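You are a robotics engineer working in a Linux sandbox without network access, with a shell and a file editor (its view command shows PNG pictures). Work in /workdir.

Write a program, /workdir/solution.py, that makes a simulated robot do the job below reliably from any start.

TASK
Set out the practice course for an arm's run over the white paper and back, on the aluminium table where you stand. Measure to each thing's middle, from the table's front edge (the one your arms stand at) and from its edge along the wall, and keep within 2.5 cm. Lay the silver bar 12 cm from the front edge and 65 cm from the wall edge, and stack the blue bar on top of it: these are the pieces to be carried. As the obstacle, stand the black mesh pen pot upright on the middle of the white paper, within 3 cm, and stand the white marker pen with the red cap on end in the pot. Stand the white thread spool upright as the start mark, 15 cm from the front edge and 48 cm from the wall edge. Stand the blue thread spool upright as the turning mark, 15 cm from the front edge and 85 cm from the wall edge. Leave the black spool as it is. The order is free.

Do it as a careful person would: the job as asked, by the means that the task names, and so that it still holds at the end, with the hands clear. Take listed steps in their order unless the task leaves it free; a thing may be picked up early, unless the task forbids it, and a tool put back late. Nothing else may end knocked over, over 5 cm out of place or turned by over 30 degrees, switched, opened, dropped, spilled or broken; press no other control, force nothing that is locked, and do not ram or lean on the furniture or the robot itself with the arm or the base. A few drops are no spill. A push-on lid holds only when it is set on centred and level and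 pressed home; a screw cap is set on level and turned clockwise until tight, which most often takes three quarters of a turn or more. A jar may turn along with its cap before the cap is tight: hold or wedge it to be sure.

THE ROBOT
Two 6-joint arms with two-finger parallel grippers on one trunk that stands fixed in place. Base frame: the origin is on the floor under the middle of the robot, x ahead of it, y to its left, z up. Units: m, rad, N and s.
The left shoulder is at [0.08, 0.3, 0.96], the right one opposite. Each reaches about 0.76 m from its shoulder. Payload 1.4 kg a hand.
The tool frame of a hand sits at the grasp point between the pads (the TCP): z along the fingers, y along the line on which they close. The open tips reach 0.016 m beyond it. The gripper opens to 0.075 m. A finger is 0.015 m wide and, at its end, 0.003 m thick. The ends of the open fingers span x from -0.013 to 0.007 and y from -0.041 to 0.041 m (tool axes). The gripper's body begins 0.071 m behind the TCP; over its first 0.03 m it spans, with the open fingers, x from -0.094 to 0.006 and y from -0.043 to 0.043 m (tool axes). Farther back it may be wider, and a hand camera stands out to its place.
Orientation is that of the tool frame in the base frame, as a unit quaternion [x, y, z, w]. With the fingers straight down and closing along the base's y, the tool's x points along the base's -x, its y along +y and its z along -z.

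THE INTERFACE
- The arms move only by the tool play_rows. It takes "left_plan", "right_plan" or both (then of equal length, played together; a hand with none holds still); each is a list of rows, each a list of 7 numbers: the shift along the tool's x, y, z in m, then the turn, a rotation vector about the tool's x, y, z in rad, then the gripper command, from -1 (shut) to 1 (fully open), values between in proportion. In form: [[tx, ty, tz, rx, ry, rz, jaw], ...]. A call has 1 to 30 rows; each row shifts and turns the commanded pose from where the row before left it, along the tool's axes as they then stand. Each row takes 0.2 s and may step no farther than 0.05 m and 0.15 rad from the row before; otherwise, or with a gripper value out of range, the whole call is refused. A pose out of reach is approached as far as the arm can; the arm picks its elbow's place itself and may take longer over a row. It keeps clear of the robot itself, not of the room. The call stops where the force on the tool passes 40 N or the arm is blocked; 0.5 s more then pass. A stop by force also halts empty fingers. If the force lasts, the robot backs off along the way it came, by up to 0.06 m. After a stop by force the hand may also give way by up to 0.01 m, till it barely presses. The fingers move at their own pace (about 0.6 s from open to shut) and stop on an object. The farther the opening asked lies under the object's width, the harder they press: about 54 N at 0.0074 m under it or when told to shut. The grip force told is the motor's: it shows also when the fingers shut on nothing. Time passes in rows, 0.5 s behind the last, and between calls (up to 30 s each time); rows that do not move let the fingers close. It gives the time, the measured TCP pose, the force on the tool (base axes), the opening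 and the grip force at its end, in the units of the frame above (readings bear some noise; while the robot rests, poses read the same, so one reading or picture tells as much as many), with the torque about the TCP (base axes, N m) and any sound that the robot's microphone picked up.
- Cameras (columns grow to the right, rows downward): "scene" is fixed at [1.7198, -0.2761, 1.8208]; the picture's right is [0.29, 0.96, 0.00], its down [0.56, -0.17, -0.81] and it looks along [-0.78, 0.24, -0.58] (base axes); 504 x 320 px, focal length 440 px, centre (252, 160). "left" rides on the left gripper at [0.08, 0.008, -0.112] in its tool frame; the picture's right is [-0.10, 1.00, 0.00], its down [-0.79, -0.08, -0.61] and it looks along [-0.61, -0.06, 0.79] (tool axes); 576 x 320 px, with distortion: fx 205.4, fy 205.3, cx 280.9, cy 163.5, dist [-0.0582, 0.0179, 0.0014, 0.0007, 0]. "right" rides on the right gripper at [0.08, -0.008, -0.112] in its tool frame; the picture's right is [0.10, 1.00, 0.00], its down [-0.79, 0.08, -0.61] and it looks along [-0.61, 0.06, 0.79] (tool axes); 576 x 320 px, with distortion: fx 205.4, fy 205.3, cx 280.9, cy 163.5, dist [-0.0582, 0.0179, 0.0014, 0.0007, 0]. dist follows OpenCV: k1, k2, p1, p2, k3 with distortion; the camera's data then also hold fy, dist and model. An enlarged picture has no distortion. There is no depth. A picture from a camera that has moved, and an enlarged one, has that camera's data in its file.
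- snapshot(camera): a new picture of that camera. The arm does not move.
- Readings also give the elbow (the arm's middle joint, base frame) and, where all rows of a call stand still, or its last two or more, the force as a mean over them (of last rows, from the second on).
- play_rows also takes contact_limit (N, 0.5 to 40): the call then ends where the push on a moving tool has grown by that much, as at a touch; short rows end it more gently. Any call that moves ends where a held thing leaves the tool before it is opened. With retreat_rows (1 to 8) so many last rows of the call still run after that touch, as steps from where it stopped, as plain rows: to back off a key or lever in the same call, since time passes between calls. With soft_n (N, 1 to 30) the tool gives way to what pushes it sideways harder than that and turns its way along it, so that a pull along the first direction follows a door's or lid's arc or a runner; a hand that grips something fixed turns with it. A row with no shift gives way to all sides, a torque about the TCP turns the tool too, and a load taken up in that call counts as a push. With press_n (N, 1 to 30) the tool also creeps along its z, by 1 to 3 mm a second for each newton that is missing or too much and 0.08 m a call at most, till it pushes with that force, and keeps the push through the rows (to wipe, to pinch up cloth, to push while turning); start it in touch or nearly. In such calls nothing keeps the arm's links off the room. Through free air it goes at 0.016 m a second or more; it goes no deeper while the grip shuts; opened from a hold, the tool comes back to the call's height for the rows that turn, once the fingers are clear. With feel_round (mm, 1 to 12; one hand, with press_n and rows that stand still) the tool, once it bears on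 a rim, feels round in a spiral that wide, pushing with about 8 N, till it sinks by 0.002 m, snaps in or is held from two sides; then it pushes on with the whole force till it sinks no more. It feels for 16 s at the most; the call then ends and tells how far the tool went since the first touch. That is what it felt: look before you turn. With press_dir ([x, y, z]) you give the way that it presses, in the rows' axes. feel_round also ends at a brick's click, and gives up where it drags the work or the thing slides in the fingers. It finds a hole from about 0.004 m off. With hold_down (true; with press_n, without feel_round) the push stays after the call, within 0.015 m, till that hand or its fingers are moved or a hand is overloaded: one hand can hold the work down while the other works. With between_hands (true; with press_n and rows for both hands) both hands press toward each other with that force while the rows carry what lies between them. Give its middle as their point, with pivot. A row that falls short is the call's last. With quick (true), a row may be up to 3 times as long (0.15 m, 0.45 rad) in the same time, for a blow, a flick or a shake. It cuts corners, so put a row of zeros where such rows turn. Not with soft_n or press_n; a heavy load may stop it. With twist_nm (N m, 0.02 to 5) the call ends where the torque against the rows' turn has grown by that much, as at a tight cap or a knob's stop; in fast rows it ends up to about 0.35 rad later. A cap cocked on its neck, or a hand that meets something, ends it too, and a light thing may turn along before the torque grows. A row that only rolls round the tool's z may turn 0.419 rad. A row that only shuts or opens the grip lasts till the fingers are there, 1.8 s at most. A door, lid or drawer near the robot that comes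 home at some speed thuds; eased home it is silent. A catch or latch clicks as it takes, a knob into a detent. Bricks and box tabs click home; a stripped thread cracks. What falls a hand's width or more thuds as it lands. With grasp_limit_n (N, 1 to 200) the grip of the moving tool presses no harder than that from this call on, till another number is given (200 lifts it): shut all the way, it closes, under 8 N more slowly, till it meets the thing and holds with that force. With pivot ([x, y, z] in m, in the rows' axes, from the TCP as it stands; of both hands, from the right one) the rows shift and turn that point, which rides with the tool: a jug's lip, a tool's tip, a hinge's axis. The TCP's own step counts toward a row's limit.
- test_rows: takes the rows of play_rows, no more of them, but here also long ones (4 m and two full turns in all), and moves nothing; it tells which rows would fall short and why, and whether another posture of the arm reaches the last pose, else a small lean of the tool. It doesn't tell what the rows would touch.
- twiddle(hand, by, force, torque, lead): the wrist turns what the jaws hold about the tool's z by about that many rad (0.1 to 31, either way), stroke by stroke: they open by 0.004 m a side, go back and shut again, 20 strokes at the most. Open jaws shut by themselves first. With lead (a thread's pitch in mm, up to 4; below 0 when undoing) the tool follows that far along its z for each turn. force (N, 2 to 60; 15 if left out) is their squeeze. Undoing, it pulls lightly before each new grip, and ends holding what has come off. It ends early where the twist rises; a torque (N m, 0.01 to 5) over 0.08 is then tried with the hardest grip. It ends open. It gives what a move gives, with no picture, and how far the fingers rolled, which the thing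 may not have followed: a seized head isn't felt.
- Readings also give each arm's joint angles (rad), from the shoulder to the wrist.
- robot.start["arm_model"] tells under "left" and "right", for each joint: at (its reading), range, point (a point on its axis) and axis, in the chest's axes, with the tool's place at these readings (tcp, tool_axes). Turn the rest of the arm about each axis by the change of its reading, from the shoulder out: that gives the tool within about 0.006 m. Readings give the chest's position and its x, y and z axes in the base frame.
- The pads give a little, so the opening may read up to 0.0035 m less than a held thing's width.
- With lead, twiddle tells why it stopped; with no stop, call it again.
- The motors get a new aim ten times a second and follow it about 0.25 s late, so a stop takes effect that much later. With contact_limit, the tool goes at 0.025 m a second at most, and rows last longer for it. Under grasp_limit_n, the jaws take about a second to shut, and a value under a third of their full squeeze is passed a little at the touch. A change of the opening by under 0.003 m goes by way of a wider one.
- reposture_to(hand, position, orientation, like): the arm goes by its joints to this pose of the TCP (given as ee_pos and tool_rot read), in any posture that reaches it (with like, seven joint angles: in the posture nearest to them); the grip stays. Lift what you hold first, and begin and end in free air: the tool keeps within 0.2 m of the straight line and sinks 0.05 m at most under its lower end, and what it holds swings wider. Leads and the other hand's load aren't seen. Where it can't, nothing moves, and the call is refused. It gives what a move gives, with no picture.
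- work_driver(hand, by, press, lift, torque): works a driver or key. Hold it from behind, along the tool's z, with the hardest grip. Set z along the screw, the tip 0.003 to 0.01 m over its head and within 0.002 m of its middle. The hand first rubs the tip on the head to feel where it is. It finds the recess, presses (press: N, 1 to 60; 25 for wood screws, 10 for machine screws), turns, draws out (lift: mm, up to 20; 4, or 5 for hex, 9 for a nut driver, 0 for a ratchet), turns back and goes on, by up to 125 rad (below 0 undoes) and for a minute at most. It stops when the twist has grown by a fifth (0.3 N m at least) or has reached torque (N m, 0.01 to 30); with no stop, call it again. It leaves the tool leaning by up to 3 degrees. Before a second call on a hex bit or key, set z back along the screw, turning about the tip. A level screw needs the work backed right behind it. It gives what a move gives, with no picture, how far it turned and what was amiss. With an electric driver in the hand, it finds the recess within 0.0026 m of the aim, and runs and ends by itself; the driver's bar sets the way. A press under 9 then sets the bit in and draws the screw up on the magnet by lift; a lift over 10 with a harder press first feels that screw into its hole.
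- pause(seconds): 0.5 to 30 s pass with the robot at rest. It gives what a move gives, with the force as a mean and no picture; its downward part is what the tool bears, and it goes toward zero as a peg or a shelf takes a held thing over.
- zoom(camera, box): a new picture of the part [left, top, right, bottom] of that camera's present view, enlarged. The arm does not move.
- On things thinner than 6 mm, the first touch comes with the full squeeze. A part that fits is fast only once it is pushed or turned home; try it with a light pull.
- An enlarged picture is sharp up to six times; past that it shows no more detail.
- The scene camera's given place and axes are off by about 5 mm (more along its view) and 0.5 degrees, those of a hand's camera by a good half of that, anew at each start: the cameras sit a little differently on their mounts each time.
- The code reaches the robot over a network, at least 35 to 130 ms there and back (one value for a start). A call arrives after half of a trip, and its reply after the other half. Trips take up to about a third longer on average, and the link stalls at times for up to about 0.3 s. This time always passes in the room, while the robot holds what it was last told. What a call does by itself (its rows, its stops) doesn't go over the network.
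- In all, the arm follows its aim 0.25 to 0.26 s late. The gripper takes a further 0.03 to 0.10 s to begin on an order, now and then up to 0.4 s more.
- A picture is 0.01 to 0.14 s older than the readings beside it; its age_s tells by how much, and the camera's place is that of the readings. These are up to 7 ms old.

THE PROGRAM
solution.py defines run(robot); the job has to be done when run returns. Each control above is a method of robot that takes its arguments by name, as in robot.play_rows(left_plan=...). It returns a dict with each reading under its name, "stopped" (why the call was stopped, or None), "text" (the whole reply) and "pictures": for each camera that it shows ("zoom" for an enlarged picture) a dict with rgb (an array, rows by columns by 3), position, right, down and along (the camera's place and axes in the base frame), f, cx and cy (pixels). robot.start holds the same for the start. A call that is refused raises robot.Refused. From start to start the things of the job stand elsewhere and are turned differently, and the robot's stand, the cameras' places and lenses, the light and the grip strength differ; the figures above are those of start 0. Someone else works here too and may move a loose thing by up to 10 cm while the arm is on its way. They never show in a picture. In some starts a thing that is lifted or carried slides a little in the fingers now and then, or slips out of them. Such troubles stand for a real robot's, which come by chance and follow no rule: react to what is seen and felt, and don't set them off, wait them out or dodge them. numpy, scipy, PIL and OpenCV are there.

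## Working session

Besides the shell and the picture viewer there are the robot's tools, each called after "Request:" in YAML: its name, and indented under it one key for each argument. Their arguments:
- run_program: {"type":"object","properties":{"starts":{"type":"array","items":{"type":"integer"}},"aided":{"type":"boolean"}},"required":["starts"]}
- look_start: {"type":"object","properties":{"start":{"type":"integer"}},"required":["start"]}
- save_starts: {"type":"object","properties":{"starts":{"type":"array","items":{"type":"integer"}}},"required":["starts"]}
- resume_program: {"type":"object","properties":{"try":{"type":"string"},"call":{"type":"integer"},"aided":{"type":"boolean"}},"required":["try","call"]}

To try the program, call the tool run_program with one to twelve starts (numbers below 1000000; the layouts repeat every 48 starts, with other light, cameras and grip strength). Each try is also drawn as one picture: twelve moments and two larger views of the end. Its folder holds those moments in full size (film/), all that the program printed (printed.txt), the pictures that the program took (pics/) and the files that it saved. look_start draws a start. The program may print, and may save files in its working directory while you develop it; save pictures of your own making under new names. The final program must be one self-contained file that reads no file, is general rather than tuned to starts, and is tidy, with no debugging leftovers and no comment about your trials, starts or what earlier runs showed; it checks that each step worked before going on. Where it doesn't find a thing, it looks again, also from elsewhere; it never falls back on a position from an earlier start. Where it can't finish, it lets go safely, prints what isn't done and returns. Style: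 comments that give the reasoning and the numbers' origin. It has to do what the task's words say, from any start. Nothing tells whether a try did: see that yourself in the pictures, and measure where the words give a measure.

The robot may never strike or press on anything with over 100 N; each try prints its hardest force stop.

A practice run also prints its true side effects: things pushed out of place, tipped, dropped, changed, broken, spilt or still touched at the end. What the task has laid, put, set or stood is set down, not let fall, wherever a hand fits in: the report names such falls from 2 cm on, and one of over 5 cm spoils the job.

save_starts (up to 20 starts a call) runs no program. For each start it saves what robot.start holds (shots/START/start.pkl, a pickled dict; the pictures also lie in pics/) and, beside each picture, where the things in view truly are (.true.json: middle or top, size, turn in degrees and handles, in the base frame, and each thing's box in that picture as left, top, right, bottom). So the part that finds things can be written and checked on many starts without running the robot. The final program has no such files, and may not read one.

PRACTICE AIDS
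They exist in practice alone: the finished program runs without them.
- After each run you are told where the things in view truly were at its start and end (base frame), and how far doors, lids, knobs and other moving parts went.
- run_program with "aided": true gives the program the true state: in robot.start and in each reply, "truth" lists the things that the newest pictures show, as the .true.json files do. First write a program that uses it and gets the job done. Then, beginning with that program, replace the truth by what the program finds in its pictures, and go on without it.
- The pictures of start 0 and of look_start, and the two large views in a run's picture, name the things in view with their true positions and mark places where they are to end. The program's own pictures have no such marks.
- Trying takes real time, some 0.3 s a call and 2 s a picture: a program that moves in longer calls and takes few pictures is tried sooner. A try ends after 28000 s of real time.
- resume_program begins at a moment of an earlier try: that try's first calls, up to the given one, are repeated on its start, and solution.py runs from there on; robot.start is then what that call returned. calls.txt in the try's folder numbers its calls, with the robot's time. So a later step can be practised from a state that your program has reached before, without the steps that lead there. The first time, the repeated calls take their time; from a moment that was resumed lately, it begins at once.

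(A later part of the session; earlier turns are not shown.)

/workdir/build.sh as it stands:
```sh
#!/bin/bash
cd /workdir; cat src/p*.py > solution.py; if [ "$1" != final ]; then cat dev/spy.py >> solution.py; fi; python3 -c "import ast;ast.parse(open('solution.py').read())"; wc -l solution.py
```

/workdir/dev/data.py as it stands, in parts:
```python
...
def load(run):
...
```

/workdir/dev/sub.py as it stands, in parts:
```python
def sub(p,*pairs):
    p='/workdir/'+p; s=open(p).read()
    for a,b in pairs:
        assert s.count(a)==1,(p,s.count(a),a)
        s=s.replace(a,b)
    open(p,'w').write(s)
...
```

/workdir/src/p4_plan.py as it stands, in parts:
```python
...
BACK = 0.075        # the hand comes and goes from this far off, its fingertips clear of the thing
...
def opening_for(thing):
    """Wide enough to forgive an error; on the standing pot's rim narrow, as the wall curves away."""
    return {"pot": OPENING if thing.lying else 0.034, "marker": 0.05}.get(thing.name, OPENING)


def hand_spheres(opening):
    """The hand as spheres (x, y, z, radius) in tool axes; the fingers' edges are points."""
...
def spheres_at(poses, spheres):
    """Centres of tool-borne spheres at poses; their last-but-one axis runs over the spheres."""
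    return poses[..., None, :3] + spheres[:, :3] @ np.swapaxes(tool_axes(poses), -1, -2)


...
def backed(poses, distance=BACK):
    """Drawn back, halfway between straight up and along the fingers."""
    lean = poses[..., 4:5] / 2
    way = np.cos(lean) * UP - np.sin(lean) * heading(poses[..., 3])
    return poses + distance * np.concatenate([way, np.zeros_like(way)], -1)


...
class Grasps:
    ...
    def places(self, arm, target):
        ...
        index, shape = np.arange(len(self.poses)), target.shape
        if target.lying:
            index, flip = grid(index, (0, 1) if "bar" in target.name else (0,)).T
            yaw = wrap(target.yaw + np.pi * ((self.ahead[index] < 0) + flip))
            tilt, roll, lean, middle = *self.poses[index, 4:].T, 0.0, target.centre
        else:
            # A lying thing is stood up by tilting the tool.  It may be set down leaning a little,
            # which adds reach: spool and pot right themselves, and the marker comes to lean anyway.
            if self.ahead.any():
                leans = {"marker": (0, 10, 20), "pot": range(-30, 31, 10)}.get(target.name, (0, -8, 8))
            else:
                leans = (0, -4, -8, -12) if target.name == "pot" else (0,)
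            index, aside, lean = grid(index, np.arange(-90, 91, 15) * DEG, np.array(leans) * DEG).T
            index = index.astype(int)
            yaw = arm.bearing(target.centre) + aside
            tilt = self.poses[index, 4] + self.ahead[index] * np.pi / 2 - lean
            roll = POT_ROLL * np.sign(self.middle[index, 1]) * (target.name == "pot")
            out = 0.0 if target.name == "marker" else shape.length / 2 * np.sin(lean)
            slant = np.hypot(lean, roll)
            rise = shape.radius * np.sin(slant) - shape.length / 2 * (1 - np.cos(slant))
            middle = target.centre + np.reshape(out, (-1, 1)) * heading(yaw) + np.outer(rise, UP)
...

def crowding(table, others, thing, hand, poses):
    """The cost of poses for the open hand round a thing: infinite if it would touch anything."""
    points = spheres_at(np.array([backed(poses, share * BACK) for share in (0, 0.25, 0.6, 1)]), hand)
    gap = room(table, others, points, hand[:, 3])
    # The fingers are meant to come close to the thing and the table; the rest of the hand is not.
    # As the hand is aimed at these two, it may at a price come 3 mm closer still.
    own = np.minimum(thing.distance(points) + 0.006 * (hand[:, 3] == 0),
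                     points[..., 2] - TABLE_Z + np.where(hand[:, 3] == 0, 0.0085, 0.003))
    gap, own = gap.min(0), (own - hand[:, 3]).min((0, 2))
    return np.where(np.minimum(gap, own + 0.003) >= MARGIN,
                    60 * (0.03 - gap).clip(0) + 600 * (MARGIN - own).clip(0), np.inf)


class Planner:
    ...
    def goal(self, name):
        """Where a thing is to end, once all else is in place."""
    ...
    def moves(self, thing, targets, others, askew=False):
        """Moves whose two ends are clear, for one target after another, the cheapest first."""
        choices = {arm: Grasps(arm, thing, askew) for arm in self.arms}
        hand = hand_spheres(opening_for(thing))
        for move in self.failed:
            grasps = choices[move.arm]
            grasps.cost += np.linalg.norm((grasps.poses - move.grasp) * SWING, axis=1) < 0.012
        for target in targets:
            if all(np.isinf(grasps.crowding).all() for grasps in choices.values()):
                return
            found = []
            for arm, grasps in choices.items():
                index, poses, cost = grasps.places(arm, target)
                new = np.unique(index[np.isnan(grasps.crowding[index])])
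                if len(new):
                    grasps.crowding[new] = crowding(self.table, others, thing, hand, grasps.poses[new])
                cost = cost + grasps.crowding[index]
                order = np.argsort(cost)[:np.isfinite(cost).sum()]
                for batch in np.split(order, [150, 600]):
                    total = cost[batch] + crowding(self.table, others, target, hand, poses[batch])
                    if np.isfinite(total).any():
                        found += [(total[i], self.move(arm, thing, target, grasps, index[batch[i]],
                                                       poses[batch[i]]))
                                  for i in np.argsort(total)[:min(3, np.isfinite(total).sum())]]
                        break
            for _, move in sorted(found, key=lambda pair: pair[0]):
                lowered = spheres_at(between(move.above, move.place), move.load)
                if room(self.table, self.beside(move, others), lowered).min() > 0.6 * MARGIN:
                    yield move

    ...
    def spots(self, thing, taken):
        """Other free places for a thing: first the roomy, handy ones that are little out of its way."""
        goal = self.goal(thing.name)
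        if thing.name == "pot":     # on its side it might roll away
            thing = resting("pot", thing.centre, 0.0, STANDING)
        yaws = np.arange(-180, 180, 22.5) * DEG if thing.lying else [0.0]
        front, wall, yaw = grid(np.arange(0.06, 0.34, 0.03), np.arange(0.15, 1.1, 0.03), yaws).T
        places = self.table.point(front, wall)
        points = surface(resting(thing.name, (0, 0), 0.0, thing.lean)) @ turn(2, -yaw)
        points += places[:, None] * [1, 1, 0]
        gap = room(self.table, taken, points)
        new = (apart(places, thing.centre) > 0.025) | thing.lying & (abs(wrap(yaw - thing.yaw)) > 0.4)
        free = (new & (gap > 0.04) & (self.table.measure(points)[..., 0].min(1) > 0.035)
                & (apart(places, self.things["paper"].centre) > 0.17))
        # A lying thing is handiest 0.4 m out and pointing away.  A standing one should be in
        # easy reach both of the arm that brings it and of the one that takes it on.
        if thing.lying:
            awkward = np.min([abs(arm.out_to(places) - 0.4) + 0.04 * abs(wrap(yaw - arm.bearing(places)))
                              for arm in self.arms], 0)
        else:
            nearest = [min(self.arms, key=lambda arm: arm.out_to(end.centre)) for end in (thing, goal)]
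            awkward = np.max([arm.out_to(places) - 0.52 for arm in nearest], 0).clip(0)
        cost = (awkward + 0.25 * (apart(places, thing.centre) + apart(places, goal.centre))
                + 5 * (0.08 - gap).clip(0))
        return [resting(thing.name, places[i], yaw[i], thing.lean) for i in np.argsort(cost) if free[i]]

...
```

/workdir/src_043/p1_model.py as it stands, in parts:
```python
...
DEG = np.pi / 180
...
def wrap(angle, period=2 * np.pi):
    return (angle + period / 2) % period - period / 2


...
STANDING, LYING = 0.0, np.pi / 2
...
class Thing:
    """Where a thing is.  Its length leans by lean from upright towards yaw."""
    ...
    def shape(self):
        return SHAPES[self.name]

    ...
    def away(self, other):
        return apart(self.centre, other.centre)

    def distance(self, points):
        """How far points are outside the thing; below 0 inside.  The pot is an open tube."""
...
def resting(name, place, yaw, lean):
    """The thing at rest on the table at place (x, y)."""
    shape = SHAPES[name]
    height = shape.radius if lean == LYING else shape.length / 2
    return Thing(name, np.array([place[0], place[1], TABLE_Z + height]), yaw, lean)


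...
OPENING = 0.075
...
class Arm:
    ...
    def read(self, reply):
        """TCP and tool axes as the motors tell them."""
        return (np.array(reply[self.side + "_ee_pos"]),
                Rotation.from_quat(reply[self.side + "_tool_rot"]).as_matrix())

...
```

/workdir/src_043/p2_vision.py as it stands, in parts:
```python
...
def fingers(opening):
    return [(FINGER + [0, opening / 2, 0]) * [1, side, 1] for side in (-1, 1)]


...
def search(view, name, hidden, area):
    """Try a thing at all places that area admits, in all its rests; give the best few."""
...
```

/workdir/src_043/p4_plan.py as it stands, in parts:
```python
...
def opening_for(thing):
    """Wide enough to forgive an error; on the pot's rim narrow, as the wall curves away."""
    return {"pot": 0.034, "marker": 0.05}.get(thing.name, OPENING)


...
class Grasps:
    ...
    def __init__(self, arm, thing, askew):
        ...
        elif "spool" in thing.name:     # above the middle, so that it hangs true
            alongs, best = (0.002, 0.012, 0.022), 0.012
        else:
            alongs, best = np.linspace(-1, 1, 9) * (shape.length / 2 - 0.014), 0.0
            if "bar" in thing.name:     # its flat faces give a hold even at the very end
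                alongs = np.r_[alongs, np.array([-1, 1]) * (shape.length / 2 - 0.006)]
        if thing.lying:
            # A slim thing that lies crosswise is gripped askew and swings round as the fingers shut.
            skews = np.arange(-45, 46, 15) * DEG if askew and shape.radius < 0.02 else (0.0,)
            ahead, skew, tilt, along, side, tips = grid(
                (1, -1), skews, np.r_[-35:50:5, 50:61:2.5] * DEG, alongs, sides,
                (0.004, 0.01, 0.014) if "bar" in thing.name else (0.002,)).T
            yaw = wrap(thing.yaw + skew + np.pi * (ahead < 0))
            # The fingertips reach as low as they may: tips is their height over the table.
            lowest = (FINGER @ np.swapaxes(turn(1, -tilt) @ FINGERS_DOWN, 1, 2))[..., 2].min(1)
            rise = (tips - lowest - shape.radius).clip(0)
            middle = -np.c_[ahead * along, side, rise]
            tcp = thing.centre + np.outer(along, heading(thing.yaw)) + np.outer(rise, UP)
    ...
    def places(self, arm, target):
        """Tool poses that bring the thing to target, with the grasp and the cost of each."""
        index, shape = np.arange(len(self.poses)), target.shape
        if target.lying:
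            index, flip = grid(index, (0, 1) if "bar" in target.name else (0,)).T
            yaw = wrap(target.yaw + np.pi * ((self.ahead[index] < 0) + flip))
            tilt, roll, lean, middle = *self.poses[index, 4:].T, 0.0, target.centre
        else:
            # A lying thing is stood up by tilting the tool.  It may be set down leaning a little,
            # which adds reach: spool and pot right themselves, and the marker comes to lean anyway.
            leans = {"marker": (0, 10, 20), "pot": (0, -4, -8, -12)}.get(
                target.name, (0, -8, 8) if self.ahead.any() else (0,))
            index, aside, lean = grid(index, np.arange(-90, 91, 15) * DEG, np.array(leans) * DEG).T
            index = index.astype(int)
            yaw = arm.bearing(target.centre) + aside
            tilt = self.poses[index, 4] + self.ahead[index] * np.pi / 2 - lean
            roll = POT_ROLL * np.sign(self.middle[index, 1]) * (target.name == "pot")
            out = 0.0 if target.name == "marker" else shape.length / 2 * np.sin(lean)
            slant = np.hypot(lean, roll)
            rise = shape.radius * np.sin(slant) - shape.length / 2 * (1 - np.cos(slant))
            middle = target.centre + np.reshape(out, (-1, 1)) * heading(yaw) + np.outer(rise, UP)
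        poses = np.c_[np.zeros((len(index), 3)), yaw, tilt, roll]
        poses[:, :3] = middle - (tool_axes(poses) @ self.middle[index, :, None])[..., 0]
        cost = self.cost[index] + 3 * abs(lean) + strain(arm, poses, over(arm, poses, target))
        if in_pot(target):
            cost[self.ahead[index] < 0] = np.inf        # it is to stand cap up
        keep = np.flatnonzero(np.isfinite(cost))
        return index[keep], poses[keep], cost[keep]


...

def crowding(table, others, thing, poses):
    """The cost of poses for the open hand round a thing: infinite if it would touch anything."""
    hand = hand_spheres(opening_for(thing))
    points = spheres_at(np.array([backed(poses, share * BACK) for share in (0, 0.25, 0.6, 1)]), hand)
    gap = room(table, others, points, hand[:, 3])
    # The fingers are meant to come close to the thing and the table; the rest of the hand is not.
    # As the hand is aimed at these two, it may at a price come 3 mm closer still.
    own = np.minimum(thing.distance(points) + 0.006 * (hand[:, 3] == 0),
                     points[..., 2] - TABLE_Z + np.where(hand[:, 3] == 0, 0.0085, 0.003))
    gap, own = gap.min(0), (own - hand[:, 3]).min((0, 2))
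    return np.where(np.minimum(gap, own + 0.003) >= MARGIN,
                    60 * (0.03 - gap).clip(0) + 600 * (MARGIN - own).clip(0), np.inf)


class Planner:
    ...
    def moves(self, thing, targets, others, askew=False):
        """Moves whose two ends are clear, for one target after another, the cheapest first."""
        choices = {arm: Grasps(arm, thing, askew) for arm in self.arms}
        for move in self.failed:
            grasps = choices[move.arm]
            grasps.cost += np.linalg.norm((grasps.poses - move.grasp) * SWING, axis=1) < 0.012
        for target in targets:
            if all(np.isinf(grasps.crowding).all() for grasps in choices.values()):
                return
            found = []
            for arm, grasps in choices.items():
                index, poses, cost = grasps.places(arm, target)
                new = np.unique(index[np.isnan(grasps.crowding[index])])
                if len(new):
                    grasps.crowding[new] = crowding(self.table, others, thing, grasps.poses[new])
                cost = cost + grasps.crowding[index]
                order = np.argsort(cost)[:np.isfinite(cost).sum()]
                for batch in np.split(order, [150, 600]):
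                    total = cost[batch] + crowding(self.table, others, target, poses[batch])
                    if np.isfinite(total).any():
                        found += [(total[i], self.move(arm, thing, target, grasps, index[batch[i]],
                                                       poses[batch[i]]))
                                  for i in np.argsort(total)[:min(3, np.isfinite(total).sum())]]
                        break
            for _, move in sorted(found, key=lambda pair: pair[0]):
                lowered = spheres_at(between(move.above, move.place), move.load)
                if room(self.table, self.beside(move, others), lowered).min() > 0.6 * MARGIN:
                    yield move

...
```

```bash
cd /workdir; sed -n '/^laid/,$p' runs/046_start600/dbg.txt | grep -v "1.03 *\]" | cut -c1-200 | head -60; echo; sed -n '/^laid/,$p' runs/046_start608/dbg.txt | grep -B22 -A6 "off its aim" | cut -c1-200
```

```text
laid pot(0.190,0.788,30,lean90) seen pot(0.140,0.738,55,lean90)
#256 MOVE 2s left pot(0.140,0.738,55,lean90) -> pot(0.090,0.780) tilt -30/60 way 3 h9
  #257 l go [0.455 0.095 1.014] y88 t-21 r0 err(ahead,side,up)[5.  1.4 3.8] [-0.   0.5 -0.3] F[-9.9  1.9 -4.3] w74.4 g0  
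  #258 l go [0.485 0.062 0.962] y85 t-30 r0 err(ahead,side,up)[-0.  -3.2  2.9] [ 0.5  0.  -0.4] F[-8.1  1.3 -0.7] w74.4 g0  
  #267 aim corr [-2.1  0.2  0. ] 0.6
  #268 l go [0.481 0.051 0.919] y85 t-30 r0 err(ahead,side,up)[ -4.5 -18.4  19.7] [-0.1 -3.4 -5.5] F[5.8 0.8 5.1] w74.5 g1  
  #269 l go [0.481 0.051 0.919] y85 t-30 r0 err(ahead,side,up)[-1.2 -9.  18.9] [ 0.5 -2.1 -3.6] F[0.4 3.3 7.2] w74.5 g1  
  #270 l go [0.481 0.051 0.919] y85 t-30 r0 err(ahead,side,up)[-0.6 -7.  18. ] [ 0.5 -1.8 -3.1] F[ 1.1  3.3 11.2] w74.5 g2  
  #271 PEEK lowered off(ahead,side,up) [-14.7   4.  -49.1] {'yaw': 145.0, 'tilt': 90, 'foot_top_z': [0.834, 0.946]}
  #272 l fingers 0.075 -> w74.5 grip 0.9 z0.9369 F[-0.2  2.4 12.1]
  #273 l go [0.489 0.049 0.965] y86 t-33 r-3 err(ahead,side,up)[ -1.6  15.7 -23.6] [-0.4  2.3  5.9] F[-7.1  4.7  6.2] w74.4 g0  
  #274 l go [0.489 0.049 0.965] y86 t-33 r-3 err(ahead,side,up)[ -2.2  12.3 -22.3] [-1.   2.   4.8] F[-4.1  1.1  0.1] w74.2 g0  
  #275 l go [0.489 0.049 0.965] y86 t-33 r-3 err(ahead,side,up)[  1.9   4.3 -20.2] [0.1 2.6 2.7] F[ 7.2 -1.6 -0.6] w74.2 g0  
  #276 l go [0.489 0.049 0.965] y86 t-33 r-3 err(ahead,side,up)[ 1.3 -0.1 -2. ] [ 0.   0.6 -0. ] F[10.3 -2.8  1.3] w74.2 g0  
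  #277 l go [0.49  0.07  1.009] y86 t-32 r-3 err(ahead,side,up)[-0.3  0.3 -4.1] [ 0.1 -0.   0.2] F[-0.5 -1.  -2.4] w74.2 g0  
Looking again: the left hand has come down on something
  #279 l go [0.21  0.403 1.027] y59 t15 r0 err(ahead,side,up)[-0.5  1.1  3. ] [ 0.7  0.2 -0.1] F[2.4 0.4 2. ] w74.2 g0  
#288 MAP 0s paper(0.358,0.646) black s(0.290,0.248) blue sp(0.132,1.043) blue ba(0.273,0.363,14) marker(0.091,0.358,45) white s(0.151,0.478) pot(0.135,0.753,56,lean90) silver (0.122,0.652,180) 
#288 MOVE 0s right pot(0.135,0.753,56,lean90) -> pot(0.349,0.641) tilt 30/90 way 2 h7
  #289 r go [ 0.472 -0.035  1.052] y46 t30 r-0 err(ahead,side,up)[-2.1 -4.   3.9] [-0.6  0.1 -0.7] F[ 0.   0.  -0.1] w75.2 g0  
  #290 r go [0.5   0.002 0.999] y56 t30 r0 err(ahead,side,up)[0.9 2.1 0.4] [-0.1  0.3  0.1] F[-0.5 -1.   0.7] w75.2 g0  
  #299 aim corr [-1.3  0.9  0. ] -0.9
  #300 r go [0.505 0.012 0.956] y55 t30 r0 err(ahead,side,up)[-0.2 -0.5 -8.5] [ 0.8 -1.1  0.5] F[-0.5 -1.1  0.3] w75.2 g0  
  #301 r go [0.505 0.012 0.956] y55 t30 r0 err(ahead,side,up)[ 0.4  1.1 -3.6] [ 0.2 -0.5  0.4] F[-0.8  0.  -3.4] w75.2 g0  
  #302 r go [0.51  0.019 0.927] y55 t30 r0 err(ahead,side,up)[0.2 0.4 7.3] [-0.1  0.8 -0.4] F[4.  2.4 1.1] w75.2 g0  
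  #303 r go [0.51  0.019 0.927] y55 t30 r0 err(ahead,side,up)[-0.2  0.2  3.1] [-0.2  0.6 -0.3] F[4.  2.  2.1] w75.2 g0  
  #304 r go [0.51  0.019 0.927] y55 t30 r0 err(ahead,side,up)[-0.1  0.2  3. ] [-0.1  0.3 -0.2] F[-3.8 -2.  -0.3] w75.2 g0  
  #305 r go [0.51  0.019 0.927] y55 t30 r0 err(ahead,side,up)[ 0.6  0.3 -1.9] [-0.1 -0.3  0.2] F[-10.4  -6.7  -3.8] w75.2 g0  
  #306 r fingers 0.000 -> w0.0 grip 44.7 z0.9450 F[3.3 2.5 6. ]
  #307 PEEK lowered off(ahead,side,up) [ -7.3  -5.9 -17.5] {'yaw': 143.0, 'tilt': 91, 'foot_top_z': [0.832, 0.947]}
  #308 r fingers 0.028 -> w27.7 grip 0.0 z0.9453 F[-1.9 -0.7  4.6]
  #309 r fingers 0.075 -> w75.3 grip 0.1 z0.9416 F[1.1 0.  3.3]
  #310 r go [0.517 0.025 0.97 ] y54 t36 r-1 err(ahead,side,up)[ -4.5   3.7 -19.4] [ 0.1 -3.4  0.8] F[9.9 6.3 3.1] w75.3 g0  
  #311 r go [0.517 0.025 0.97 ] y54 t36 r-1 err(ahead,side,up)[ -1.6   0.4 -11.6] [ 0.1 -1.4  1. ] F[-1.6 -0.7 -3.1] w75.3 g0  
  #312 r go [0.517 0.025 0.97 ] y54 t36 r-1 err(ahead,side,up)[ 0.  -0.8  3.7] [0.  0.6 0. ] F[6.5 5.  2.3] w75.3 g0  
  #313 r go [0.505 0.007 1.014] y54 t33 r-1 err(ahead,side,up)[-0.4  3.5 15. ] [-0.1  1.6 -0.5] F[-0.6 -0.3 -0.8] w75.3 g0  
  #314 r go [0.505 0.007 1.014] y54 t33 r-1 err(ahead,side,up)[ 1.  -2.2 -1.1] [-0.  -0.1 -0. ] F[-7.6 -3.5 -3.2] w75.3 g0  
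Looking again: the fingers closed to 0.000 m on the pot
  #315 r go [ 0.455 -0.053  1.039] y41 t26 r-1 err(ahead,side,up)[ 2.   0.4 -8.4] [ 0.6 -0.8  0.2] F[9.2 6.7 5.6] w75.3 g0  
  #316 r go [ 0.455 -0.053  1.039] y41 t26 r-1 err(ahead,side,up)[-1.  -0.8 -3.1] [-0.2 -0.4 -0. ] F[3.3 2.8 1.1] w75.3 g0  
#355 MAP 30s paper(0.357,0.645) black s(0.289,0.249) blue sp(0.132,1.043) blue ba(0.273,0.362,13) marker(0.089,0.359,45) white s(0.151,0.478) silver (0.122,0.651,179) pot(0.181,0.779,51,lean90) 
pot done False pot(0.181,0.779,51,lean90)
Not in place: blue bar, pot, blue spool, marker

  #283 r fingers 0.075 -> w74.8 grip 0.0 z0.9042 F[-0.8 -0.4  0.1]
  #284 r go [ 0.376 -0.247  0.932] y10 t20 r-0 err(ahead,side,up)[-0.3 -0.3 -5.8] [-0.1 -1.1  0. ] F[2.  1.3 1.2] w74.8 g0  
  #285 r go [ 0.376 -0.247  0.932] y10 t20 r-0 err(ahead,side,up)[0.2 0.3 0.3] [ 0.2  0.2 -0. ] F[ 5.   1.1 -0.2] w74.8 g0  
  #286 r go [ 0.363 -0.249  0.979] y10 t14 r-0 err(ahead,side,up)[-1.3 -0.5  2. ] [0.  0.8 0.1] F[-5.7 -0.5 -3.5] w74.8 g0  
  #287 r go [ 0.352 -0.271  1.034] y1 t15 r0 err(ahead,side,up)[ 0.5  1.8 -4.3] [ 0.7 -1.1  0. ] F[-0.8  0.2 -4.4] w74.8 g0  
  #288 r go [ 0.168 -0.468  1.03 ] y-57 t15 r-0 err(ahead,side,up)[-3.8 -0.8  2.1] [-0.8  0.6  0.6] F[ 0.9  2.4 -0.4] w74.8 g0  
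#296 MAP 0s paper(0.348,0.661) black s(0.289,0.248) blue sp(0.060,0.990) blue ba(0.291,0.357,79) marker(0.128,0.361,22) white s(0.149,0.483) pot(0.254,0.794,-119,lean90) silver (0.126,0.655,-180) 
#296 MOVE 2s right pot(0.254,0.794,-119,lean90) -> pot(0.120,0.810) tilt -35/55 way 3 h10
  #297 r go [ 0.325 -0.249  1.034] y-77 t1 r0 err(ahead,side,up)[ 2.7 -1.7 -0.4] [0.  0.1 0. ] F[-3.4 -1.6 -2.8] w74.8 g0  
  #298 r go [ 0.473 -0.142  1.037] y-98 t-27 r0 err(ahead,side,up)[ 2.2 -0.5  0.1] [-0.2  0.4 -0.2] F[-0.2 -0.5 -0.2] w74.8 g0  
  #299 r go [ 0.5   -0.119  0.962] y-89 t-35 r0 err(ahead,side,up)[-2.8  2.2  5.8] [-0.2 -0.2  0.7] F[ 1.  -1.1  1.2] w74.8 g0  
  #308 aim corr [1.9 0.  0. ] -0.1
  #309 r go [ 0.502 -0.105  0.919] y-89 t-35 r0 err(ahead,side,up)[-2.8  6.5 14.3] [ 0.4 -1.6  2.7] F[-0.7 -0.5  4.6] w74.8 g0  
  #310 r go [ 0.502 -0.105  0.919] y-89 t-35 r0 err(ahead,side,up)[-3.   6.6 13.1] [ 0.2 -2.2  2.4] F[-0.2 -1.4  6.2] w74.8 g0  
  #311 r go [ 0.502 -0.105  0.919] y-89 t-35 r0 err(ahead,side,up)[-2.5  4.9 11.3] [ 0.1 -2.2  2. ] F[ 1.8 -1.3  7.5] w74.8 g0  
  #312 r go [ 0.502 -0.105  0.919] y-89 t-35 r0 err(ahead,side,up)[  8.7 -19.6 -36.6] [-0.7  5.4 -6.9] F[-1.6  0.1  0.9] w74.8 g0  
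  #313 PEEK lowered off(ahead,side,up) [-28.6  19.8  19.8] {'yaw': -27.0, 'tilt': 90, 'foot_top_z': [0.843, 0.937]}
  #314 r fingers 0.075 -> w74.8 grip 0.0 z0.8820 F[-2.3  0.3  0.5]
  #315 r go [ 0.486 -0.113  0.91 ] y-89 t-30 r-7 err(ahead,side,up)[ 0.6 -1.2 -5.8] [-0.1  0.5 -0.9] F[-4.2  0.2 -1.4] w74.8 g0  
  #316 r go [ 0.486 -0.113  0.91 ] y-89 t-30 r-7 err(ahead,side,up)[ 0.6 -0.5 -5.1] [-0.1  0.2 -0.5] F[ 2.7  0.3 -0.7] w74.8 g0  
  #317 r go [ 0.486 -0.113  0.91 ] y-89 t-30 r-7 err(ahead,side,up)[-0.2 -0.6 -0.1] [0.  0.2 0. ] F[ 8.4  0.4 -0.9] w74.8 g0  
  #318 r go [ 0.482 -0.133  0.955] y-89 t-30 r-7 err(ahead,side,up)[-1.6 -0.2 -2.2] [-0.1 -0.3 -0.3] F[-0.5 -0.9 -2.8] w74.8 g0  
Looking again: the right arm stays 0.043 m off its aim
  #319 r go [ 0.469 -0.147  1.027] y-99 t-30 r-7 err(ahead,side,up)[ 1.3 -1.5 -0.1] [ 0.7 -0.1  0.1] F[-0.7  0.1 -3.1] w74.8 g0  
  #320 r go [ 0.352 -0.192  1.021] y-91 t1 r-2 err(ahead,side,up)[-1.7  4.5  4.6] [-0.5 -0.5  0.9] F[2.7 0.7 1.7] w74.8 g0  
  #321 r go [ 0.168 -0.468  1.03 ] y-57 t15 r-0 err(ahead,side,up)[-4.8 -2.7 -0.2] [-0.2 -0.8 -0.2] F[ 0.2  3.9 -4.1] w74.8 g0  
#329 MAP 0s paper(0.356,0.650) black s(0.289,0.248) blue sp(0.060,0.990) blue ba(0.291,0.357,79) marker(0.128,0.361,22) white s(0.148,0.483) pot(0.256,0.785,-117,lean90) silver (0.126,0.655,-180) 
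#329 MOVE 2s right pot(0.256,0.785,-117,lean90) -> pot(0.120,0.810) tilt -30/60 way 3 h11
  #330 r go [ 0.454 -0.206  1.024] y-96 t-24 r-0 err(ahead,side,up)[ 5.  -0.3  4.9] [0.3 1.1 0.7] F[ 1.6 -0.2  0.5] w74.8 g0  
```

```bash
cd /workdir; grep -n "def distance" -A22 src/p1_model.py; grep -n "^FINGER" -B3 -A6 src/p1_model.py; cat > dev/t62.py <<'E'
exec(open("/workdir/dev/mc.py").read().split("\nif __name__")[0])
import re
def dense(op):
    return np.vstack([np.linspace(f[2*a+k],f[2*b+k],60) for f in fingers(op) for k in(0,1) for a,b in((0,3),(1,2),(2,4),(0,5))])
for s,corner in ((600,(.362,.744)),(603,(.312,.744)),(604,(.312,.794)),(605,(.312,.694)),(606,(.312,.694)),(608,(.312,.744)),(609,(.312,.744))):
    L=open(f'runs/046_start{s}/dbg.txt').read().split('\nlaid')[1].split('\n')
    log=[e for e in pickle.load(open(f'runs/046_start{s}/log.pkl','rb')) if e[1]=='view']
    for i,l in enumerate(L):
        if 'MOVE' in l and 'lean90) ->' in l and ' pot(' in l:
            j=next(k for k in range(i,len(L)) if 'aim corr' in L[k]); n=int(L[j].split()[0][1:])
            pot=Thing(*[e for e in log if e[0]<=n][-1][3]['things']['pot'])
            m=re.search(r'go \[(.*?)\] y(\S+) t(\S+)',L[j-1]); b=np.r_[list(map(float,m[1].split())),float(m[2])*DEG,float(m[3])*DEG,0]
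            g=backed(b,-BACK); h=hand_spheres(OPENING); f=h[h[:,3]==0]
            sp=[pot.distance(spheres_at(backed(g,k*BACK),f)).min() for k in(0,.25,.6,1)]
            de=[pot.distance(spheres_at(backed(g,k*BACK),dense(OPENING))).min() for k in np.linspace(0,1,11)]
            print(s,m[3],'skew',round(np.degrees(wrap(g[3]-pot.yaw,np.pi))),(1000*np.array(sp)).round(),(1000*np.array(de)).round())
E
python dev/t62.py
```

```text
191:    def distance(self, points):
192-        """How far points are outside the thing; below 0 inside.  The pot is an open tube."""
193-        x, y, z = np.moveaxis((points - self.centre) @ self.axes, -1, 0)
194-        across = np.maximum(abs(x), abs(y)) if "bar" in self.name else np.hypot(x, y)
195-        across = across - self.shape.radius
196-        if self.name == "pot":
197-            across = abs(across + 0.001) - 0.0015
198-        along = abs(z) - self.shape.length / 2
199-        return np.hypot(across.clip(0), along.clip(0)) + np.maximum(across, along).clip(None, 0)
200-
201-
202-def on_top(thing):
203-    """Whether the thing is a bar that lies on the other one."""
204-    return "bar" in thing.name and thing.centre[2] > TABLE_Z + 2 * thing.shape.radius
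205-
206-
207-def in_pot(thing):
208-    return thing.name == "marker" and not thing.lying
209-
210-
211-def rides(thing):
212-    """Whether the thing is on or in another."""
213-    return on_top(thing) or in_pot(thing)
233-UPPER_ARM, FOREARM, WRIST_LINK = 0.264, 0.2522, 0.074
234-ELBOW_STRAIGHT = 0.2403   # the elbow's reading with the arm stretched
235-WRIST = np.array([-0.044, 0.0, -0.1663])
236:FINGERS_DOWN = np.diag([-1.0, 1.0, -1.0])
237-JOINTS = [0, 1, 3, 4, 5, 6]   # the readings list a seventh joint that this arm lacks
238-OPENING = 0.075
239-
240-
241-def tool_axes(poses):
242-    """Tool axes of poses (x, y, z, yaw, tilt, roll): the fingers lean by tilt from down towards yaw.
600 -30 skew 30 [ 2.  1.  1. 16.] [ 1. -1. -1. -1. -1. -1. -1. -0.  1.  9. 16.]
600 30 skew 0 [ 1. 12. 32. 58.] [ 1.  5.  9. 15. 20. 26. 32. 38. 45. 51. 58.]
603 60 skew 0 [ 2.  5.  9. 32.] [ 1.  3.  4.  5.  6.  8.  9. 13. 18. 25. 32.]
604 60 skew 0 [ 1.  5.  8. 31.] [ 1.  2.  3.  4.  6.  7.  8. 12. 17. 24. 31.]
605 60 skew 0 [ 0.  4.  8. 30.] [ 0.  1.  3.  4.  5.  6.  8. 11. 17. 24. 30.]
606 60 skew 0 [ 1.  5.  8. 31.] [ 1.  2.  3.  4.  6.  7.  8. 12. 17. 24. 31.]
608 -35 skew 30 [ 5.  4.  3. 23.] [ 5.  5.  4.  3.  3.  2.  1.  2.  9. 17. 23.]
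608 -30 skew 15 [12.  8.  4. 22.] [12. 11.  9.  7.  5.  3.  1.  1.  7. 15. 22.]
609 -30 skew 15 [13.  8.  4. 23.] [13. 11.  9.  7.  5.  4.  2.  1.  8. 15. 23.]
```

```bash
cd /workdir; cp -r src src_046; cp src_043/p5_act.py src/p5_act.py; cp src_043/p4_plan.py src/p4_plan.py; python - <<'E'
import sys; sys.path.insert(0,'dev')
from sub import *
sub('src/p4_plan.py',
('''on the pot's rim narrow, as the wall curves away."""
    return {"pot": 0.034,''','''on the standing pot's rim narrow, as the wall curves away."""
    return {"pot": OPENING if thing.lying else 0.034,'''),
("""            skews = np.arange(-45, 46, 15) * DEG if askew and shape.radius < 0.02 else (0.0,)
""","""            # So is the pot, but by no more than lets the inner finger pass its rim.
            most = askew * (45 if shape.radius < 0.02 else 15 * pot)
            skews = np.arange(-most, most + 1, 15) * DEG
"""),
("""            leans = {"marker": (0, 10, 20), "pot": (0, -4, -8, -12)}.get(
                target.name, (0, -8, 8) if self.ahead.any() else (0,))
""","""            if self.ahead.any():
                leans = {"marker": (0, 10, 20), "pot": range(-20, 21, 10)}.get(target.name, (0, -8, 8))
            else:
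                leans = (0, -4, -8, -12) if target.name == "pot" else (0,)
"""),
("def crowding(table, others, thing, poses):","def crowding(table, others, thing, hand, poses):"),
("""anything.\"\"\"
    hand = hand_spheres(opening_for(thing))
""","""anything.\"\"\"
"""),
("""        for move in self.failed:
""","""        hand = hand_spheres(opening_for(thing))
        for move in self.failed:
"""),
("others, thing, grasps.poses[new])","others, thing, hand, grasps.poses[new])"),
("others, target, poses[batch])","others, target, hand, poses[batch])"),
("""        goal = self.goal(thing.name)
        yaws =""","""        goal = self.goal(thing.name)
        if thing.name == "pot":     # one that has toppled is stood up, or it might roll away
            thing = resting("pot", thing.centre, 0.0, STANDING)
        yaws ="""))
E
./build.sh; diff -r src_043 src; cat dev/t59.py | cut -c1-250; (timeout 400 python dev/t60.py 1 2 6 7 > /tmp/a.txt & timeout 400 python dev/t60.py 3 8 9 > /tmp/b.txt; wait); cat /tmp/a.txt /tmp/b.txt | cut -c1-260
```

```text
1979 solution.py
diff -r src_043/p4_plan.py src/p4_plan.py
23,24c23,24
<     """Wide enough to forgive an error; on the pot's rim narrow, as the wall curves away."""
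<     return {"pot": 0.034, "marker": 0.05}.get(thing.name, OPENING)
---
>     """Wide enough to forgive an error; on the standing pot's rim narrow, as the wall curves away."""
>     return {"pot": OPENING if thing.lying else 0.034, "marker": 0.05}.get(thing.name, OPENING)
227c227,229
<             skews = np.arange(-45, 46, 15) * DEG if askew and shape.radius < 0.02 else (0.0,)
---
>             # So is the pot, but by no more than lets the inner finger pass its rim.
>             most = askew * (45 if shape.radius < 0.02 else 15 * pot)
>             skews = np.arange(-most, most + 1, 15) * DEG
265,266c267,270
<             leans = {"marker": (0, 10, 20), "pot": (0, -4, -8, -12)}.get(
<                 target.name, (0, -8, 8) if self.ahead.any() else (0,))
---
>             if self.ahead.any():
>                 leans = {"marker": (0, 10, 20), "pot": range(-20, 21, 10)}.get(target.name, (0, -8, 8))
>             else:
>                 leans = (0, -4, -8, -12) if target.name == "pot" else (0,)
292c296
< def crowding(table, others, thing, poses):
---
> def crowding(table, others, thing, hand, poses):
294d297
<     hand = hand_spheres(opening_for(thing))
367a371
>         hand = hand_spheres(opening_for(thing))
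379c383
<                     grasps.crowding[new] = crowding(self.table, others, thing, grasps.poses[new])
---
>                     grasps.crowding[new] = crowding(self.table, others, thing, hand, grasps.poses[new])
383c387
<                     total = cost[batch] + crowding(self.table, others, target, poses[batch])
---
>                     total = cost[batch] + crowding(self.table, others, target, hand, poses[batch])
442a447,448
>         if thing.name == "pot":     # one that has toppled is stood up, or it might roll away
>             thing = resting("pot", thing.centre, 0.0, STANDING)
"""which lying pots can be got on"""
exec(open("/workdir/dev/mc.py").read().split("\nif __name__")[0])
def lying(seed):
    P,g=layout(seed); T=P.things
    for n in ORDER[:3]: T[n]=P.goal(n)
    T['marker']=resting('marker',P.table.point(.1,.33),.6,LYING)
    while True:
        t=resting('pot',P.table.point(g.normal(.31,.08),g.normal(.76,.11)),g.uniform(-np.pi,np.pi),LYING)
        if room(P.table,P.others('pot'),surface(t))>.003 and P.table.measure(surface(t))[:,0].min()>0: break
    T['pot']=t
    return P
if __name__=='__main__':
  ok=0
  for seed in range(int(sys.argv[1]),int(sys.argv[2])):
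    P=lying(seed); T=P.things; s=show(P,T['pot']); out=[]; t0=time.time(); r=P.arms[1].out_to(T['pot'].centre)
    for k in range(10):
        m=P.next_move(['pot']) if not P.done('pot') else None
        if m is None: break
        t=m.outcome; T[t.name]=t; out.append(f"{'~' if m.drags else ''}{m.arm.side[0]}:{t.name}{show(P,t)} t{np.degrees(m.grasp[4]):.0f}/{np.degrees(m.place[4]):.0f}")
    ok+=P.done('pot')
    print(seed,'ok  ' if P.done('pot') else 'FAIL',s,f'r{r:.2f} {time.time()-t0:.0f}s',' | '.join(out),flush=True)
  print(ok)
3 FAIL ((0.312, 0.794), 0.357, 0.636, 104) 1s 20/0/0 | 0/0/0
Traceback (most recent call last):
  File "/workdir/dev/t60.py", line 16, in <module>
    t=m.outcome; T[t.name]=t; out.append(f"{m.arm.side[0]}:{t.name}{show(P,t)} t{np.degrees(m.grasp[4]):.0f}/{np.degrees(m.place[4]):.0f} w{1000*m.thickness:.0f}"+(f" sk{np.degrees(wrap(m.grasp[3]-m.thing.yaw,np.pi)):.0f}" if m.thing.lying else ''))
                                                                                                                                                 ^^^^^^^^^^^
AttributeError: 'Move' object has no attribute 'thickness'
Traceback (most recent call last):
  File "/workdir/dev/t60.py", line 16, in <module>
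    t=m.outcome; T[t.name]=t; out.append(f"{m.arm.side[0]}:{t.name}{show(P,t)} t{np.degrees(m.grasp[4]):.0f}/{np.degrees(m.place[4]):.0f} w{1000*m.thickness:.0f}"+(f" sk{np.degrees(wrap(m.grasp[3]-m.thing.yaw,np.pi)):.0f}" if m.thing.lying else ''))
                                                                                                                                                 ^^^^^^^^^^^
AttributeError: 'Move' object has no attribute 'thickness'
```

```bash
cd /workdir; sed -i 's/ w{1000\*m.thickness:.0f}//' dev/t60.py; (timeout 400 python dev/t60.py 1 2 6 7 > /tmp/a.txt & timeout 400 python dev/t60.py 8 9 > /tmp/b.txt; wait); cat /tmp/a.txt /tmp/b.txt | cut -c1-260
```

```text
1 ok   ((0.312, 0.694), 0.402, 0.659, 153) 2s 114/2/2 | 0/0/0 | l:pot(0.15,0.18) t60/-10 sk0 | l:pot(0.36,0.64) t50/50
2 ok   ((0.312, 0.644), 0.406, 0.716, 130) 2s 4/1/1 | 0/0/0 | l:pot(0.09,0.21) t60/-30 sk0 | l:pot(0.36,0.64) t60/60
6 ok   ((0.362, 0.744), 0.34, 0.87, -170) 2s 0/0/0 | 160/2/1 | r:pot(0.09,0.81) t60/-10 sk0 | l:pot(0.36,0.64) t60/60
7 ok   ((0.312, 0.744), 0.26, 0.8, -132) 3s 0/0/0 | 241/2/1 | r:pot(0.12,0.81) t60/-20 sk0 | l:pot(0.36,0.64) t50/50
8 ok   ((0.312, 0.744), 0.25, 0.73, 90) 12s 84/10/0 | 35/0/0 | r:blue bar(0.09,0.84,22) t50/50 sk0 | l:pot(0.36,0.64) t-30/60 sk0
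9 ok   ((0.362, 0.744), 0.36, 0.7, 140) 2s 82/2/2 | 0/0/0 | l:pot(0.09,0.21) t60/-10 sk0 | l:pot(0.36,0.64) t60/60
```

```bash
cd /workdir; (timeout 500 python dev/mc.py 0 30 > /tmp/a.txt & D=1 timeout 500 python dev/mc.py 30 55 > /tmp/b.txt; wait); cut -c1-60 /tmp/a.txt /tmp/b.txt | grep -c " ok"; grep -h FAIL /tmp/a.txt /tmp/b.txt | cut -c1-300; wc -l /tmp/a.txt /tmp/b.txt; ./build.sh final; awk 'length>105' solution.py; grep -n -i "start [0-9]\|trial\|earlier run\|debug\|truth\|open(\|pickle\|imwrite\|sleep" solution.py; python -m pyflakes solution.py 2>&1 | head; sed -n 1,60p solution.py
```

```text
55
  30 /tmp/a.txt
  25 /tmp/b.txt
  55 total
1910 solution.py
python3.13: No module named pyflakes
"""Set out the practice course on the aluminium table.

The scene camera maps the table and the things on it.  A few pictures from the hand cameras
then tie that map to the arms, whose readings are some degrees off.  From there on the program
loops: look, choose a move that brings the course nearer to done, carry it out, look again.

Units are m, rad, N and s, in the robot's base frame.
"""
from collections import Counter
from contextlib import suppress
from dataclasses import dataclass, replace
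from itertools import islice

import cv2
import numpy as np
from scipy.optimize import least_squares
from scipy.sparse.csgraph import dijkstra
from scipy.spatial.transform import Rotation

DEG = np.pi / 180
UP = np.array([0.0, 0.0, 1.0])

# ---------------------------------------------------------------------------- the workplace

TABLE_Z = 0.85            # height of the table top
TABLE_WIDTH = 1.196       # from the wall edge to the free edge, where the monitor's desk begins

# The task's measures: (from the front edge, from the wall edge).
MARKS = {"silver bar": (0.12, 0.65), "white spool": (0.15, 0.48), "blue spool": (0.15, 0.85)}

# The bar feeder is bolted to the table.  Boxes round its channel and its chute, as
# (from the front edge: least, most; from the wall edge: least, most; height).
FEEDER = [(0.38, 1.0, 0.25, 0.345, 0.11), (0.47, 1.0, 0.0, 0.27, 0.32)]


# ---------------------------------------------------------------------------- geometry

def turn(axis, angle):
    """Rotation matrices about base axis 0, 1 or 2, for an angle or an array of angles."""
    angle = np.asarray(angle, float)
    i, j = (axis + 1) % 3, (axis + 2) % 3
    matrix = np.zeros(angle.shape + (3, 3))
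    matrix[..., axis, axis] = 1
    matrix[..., i, i] = matrix[..., j, j] = np.cos(angle)
    matrix[..., j, i] = np.sin(angle)
    matrix[..., i, j] = -np.sin(angle)
    return matrix


def rotation(vector):
    return Rotation.from_rotvec(vector).as_matrix()


def wrap(angle, period=2 * np.pi):
    return (angle + period / 2) % period - period / 2


def unit(vectors):
    return vectors / (np.linalg.norm(vectors, axis=-1, keepdims=True) + 1e-12)
```

```bash
cd /workdir; cp solution.py sol_final_047.py; cp -r src src_047; md5sum solution.py; tail -15 solution.py
```

```text
3d3af90477c0acf5ba4db0f03afbb6e0  solution.py
                self.planner.failed.append(move)
            self.withdraw(move.arm)
            self.survey(in_doubt=bool(doubted))
            self.false_alarms |= {name for name in doubted & set(self.things)
                                  if self.things[name].away(before[name]) < 0.008}


def run(robot):
    worker = Worker(robot)
    try:
        worker.work()
    except Hitch as hitch:
        print("Stopped:", hitch)
    undone = [name for name in ORDER if not (worker.planner and worker.planner.done(name))]
    print("Not in place: " + ", ".join(undone) if undone else "The course is set out.")
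```

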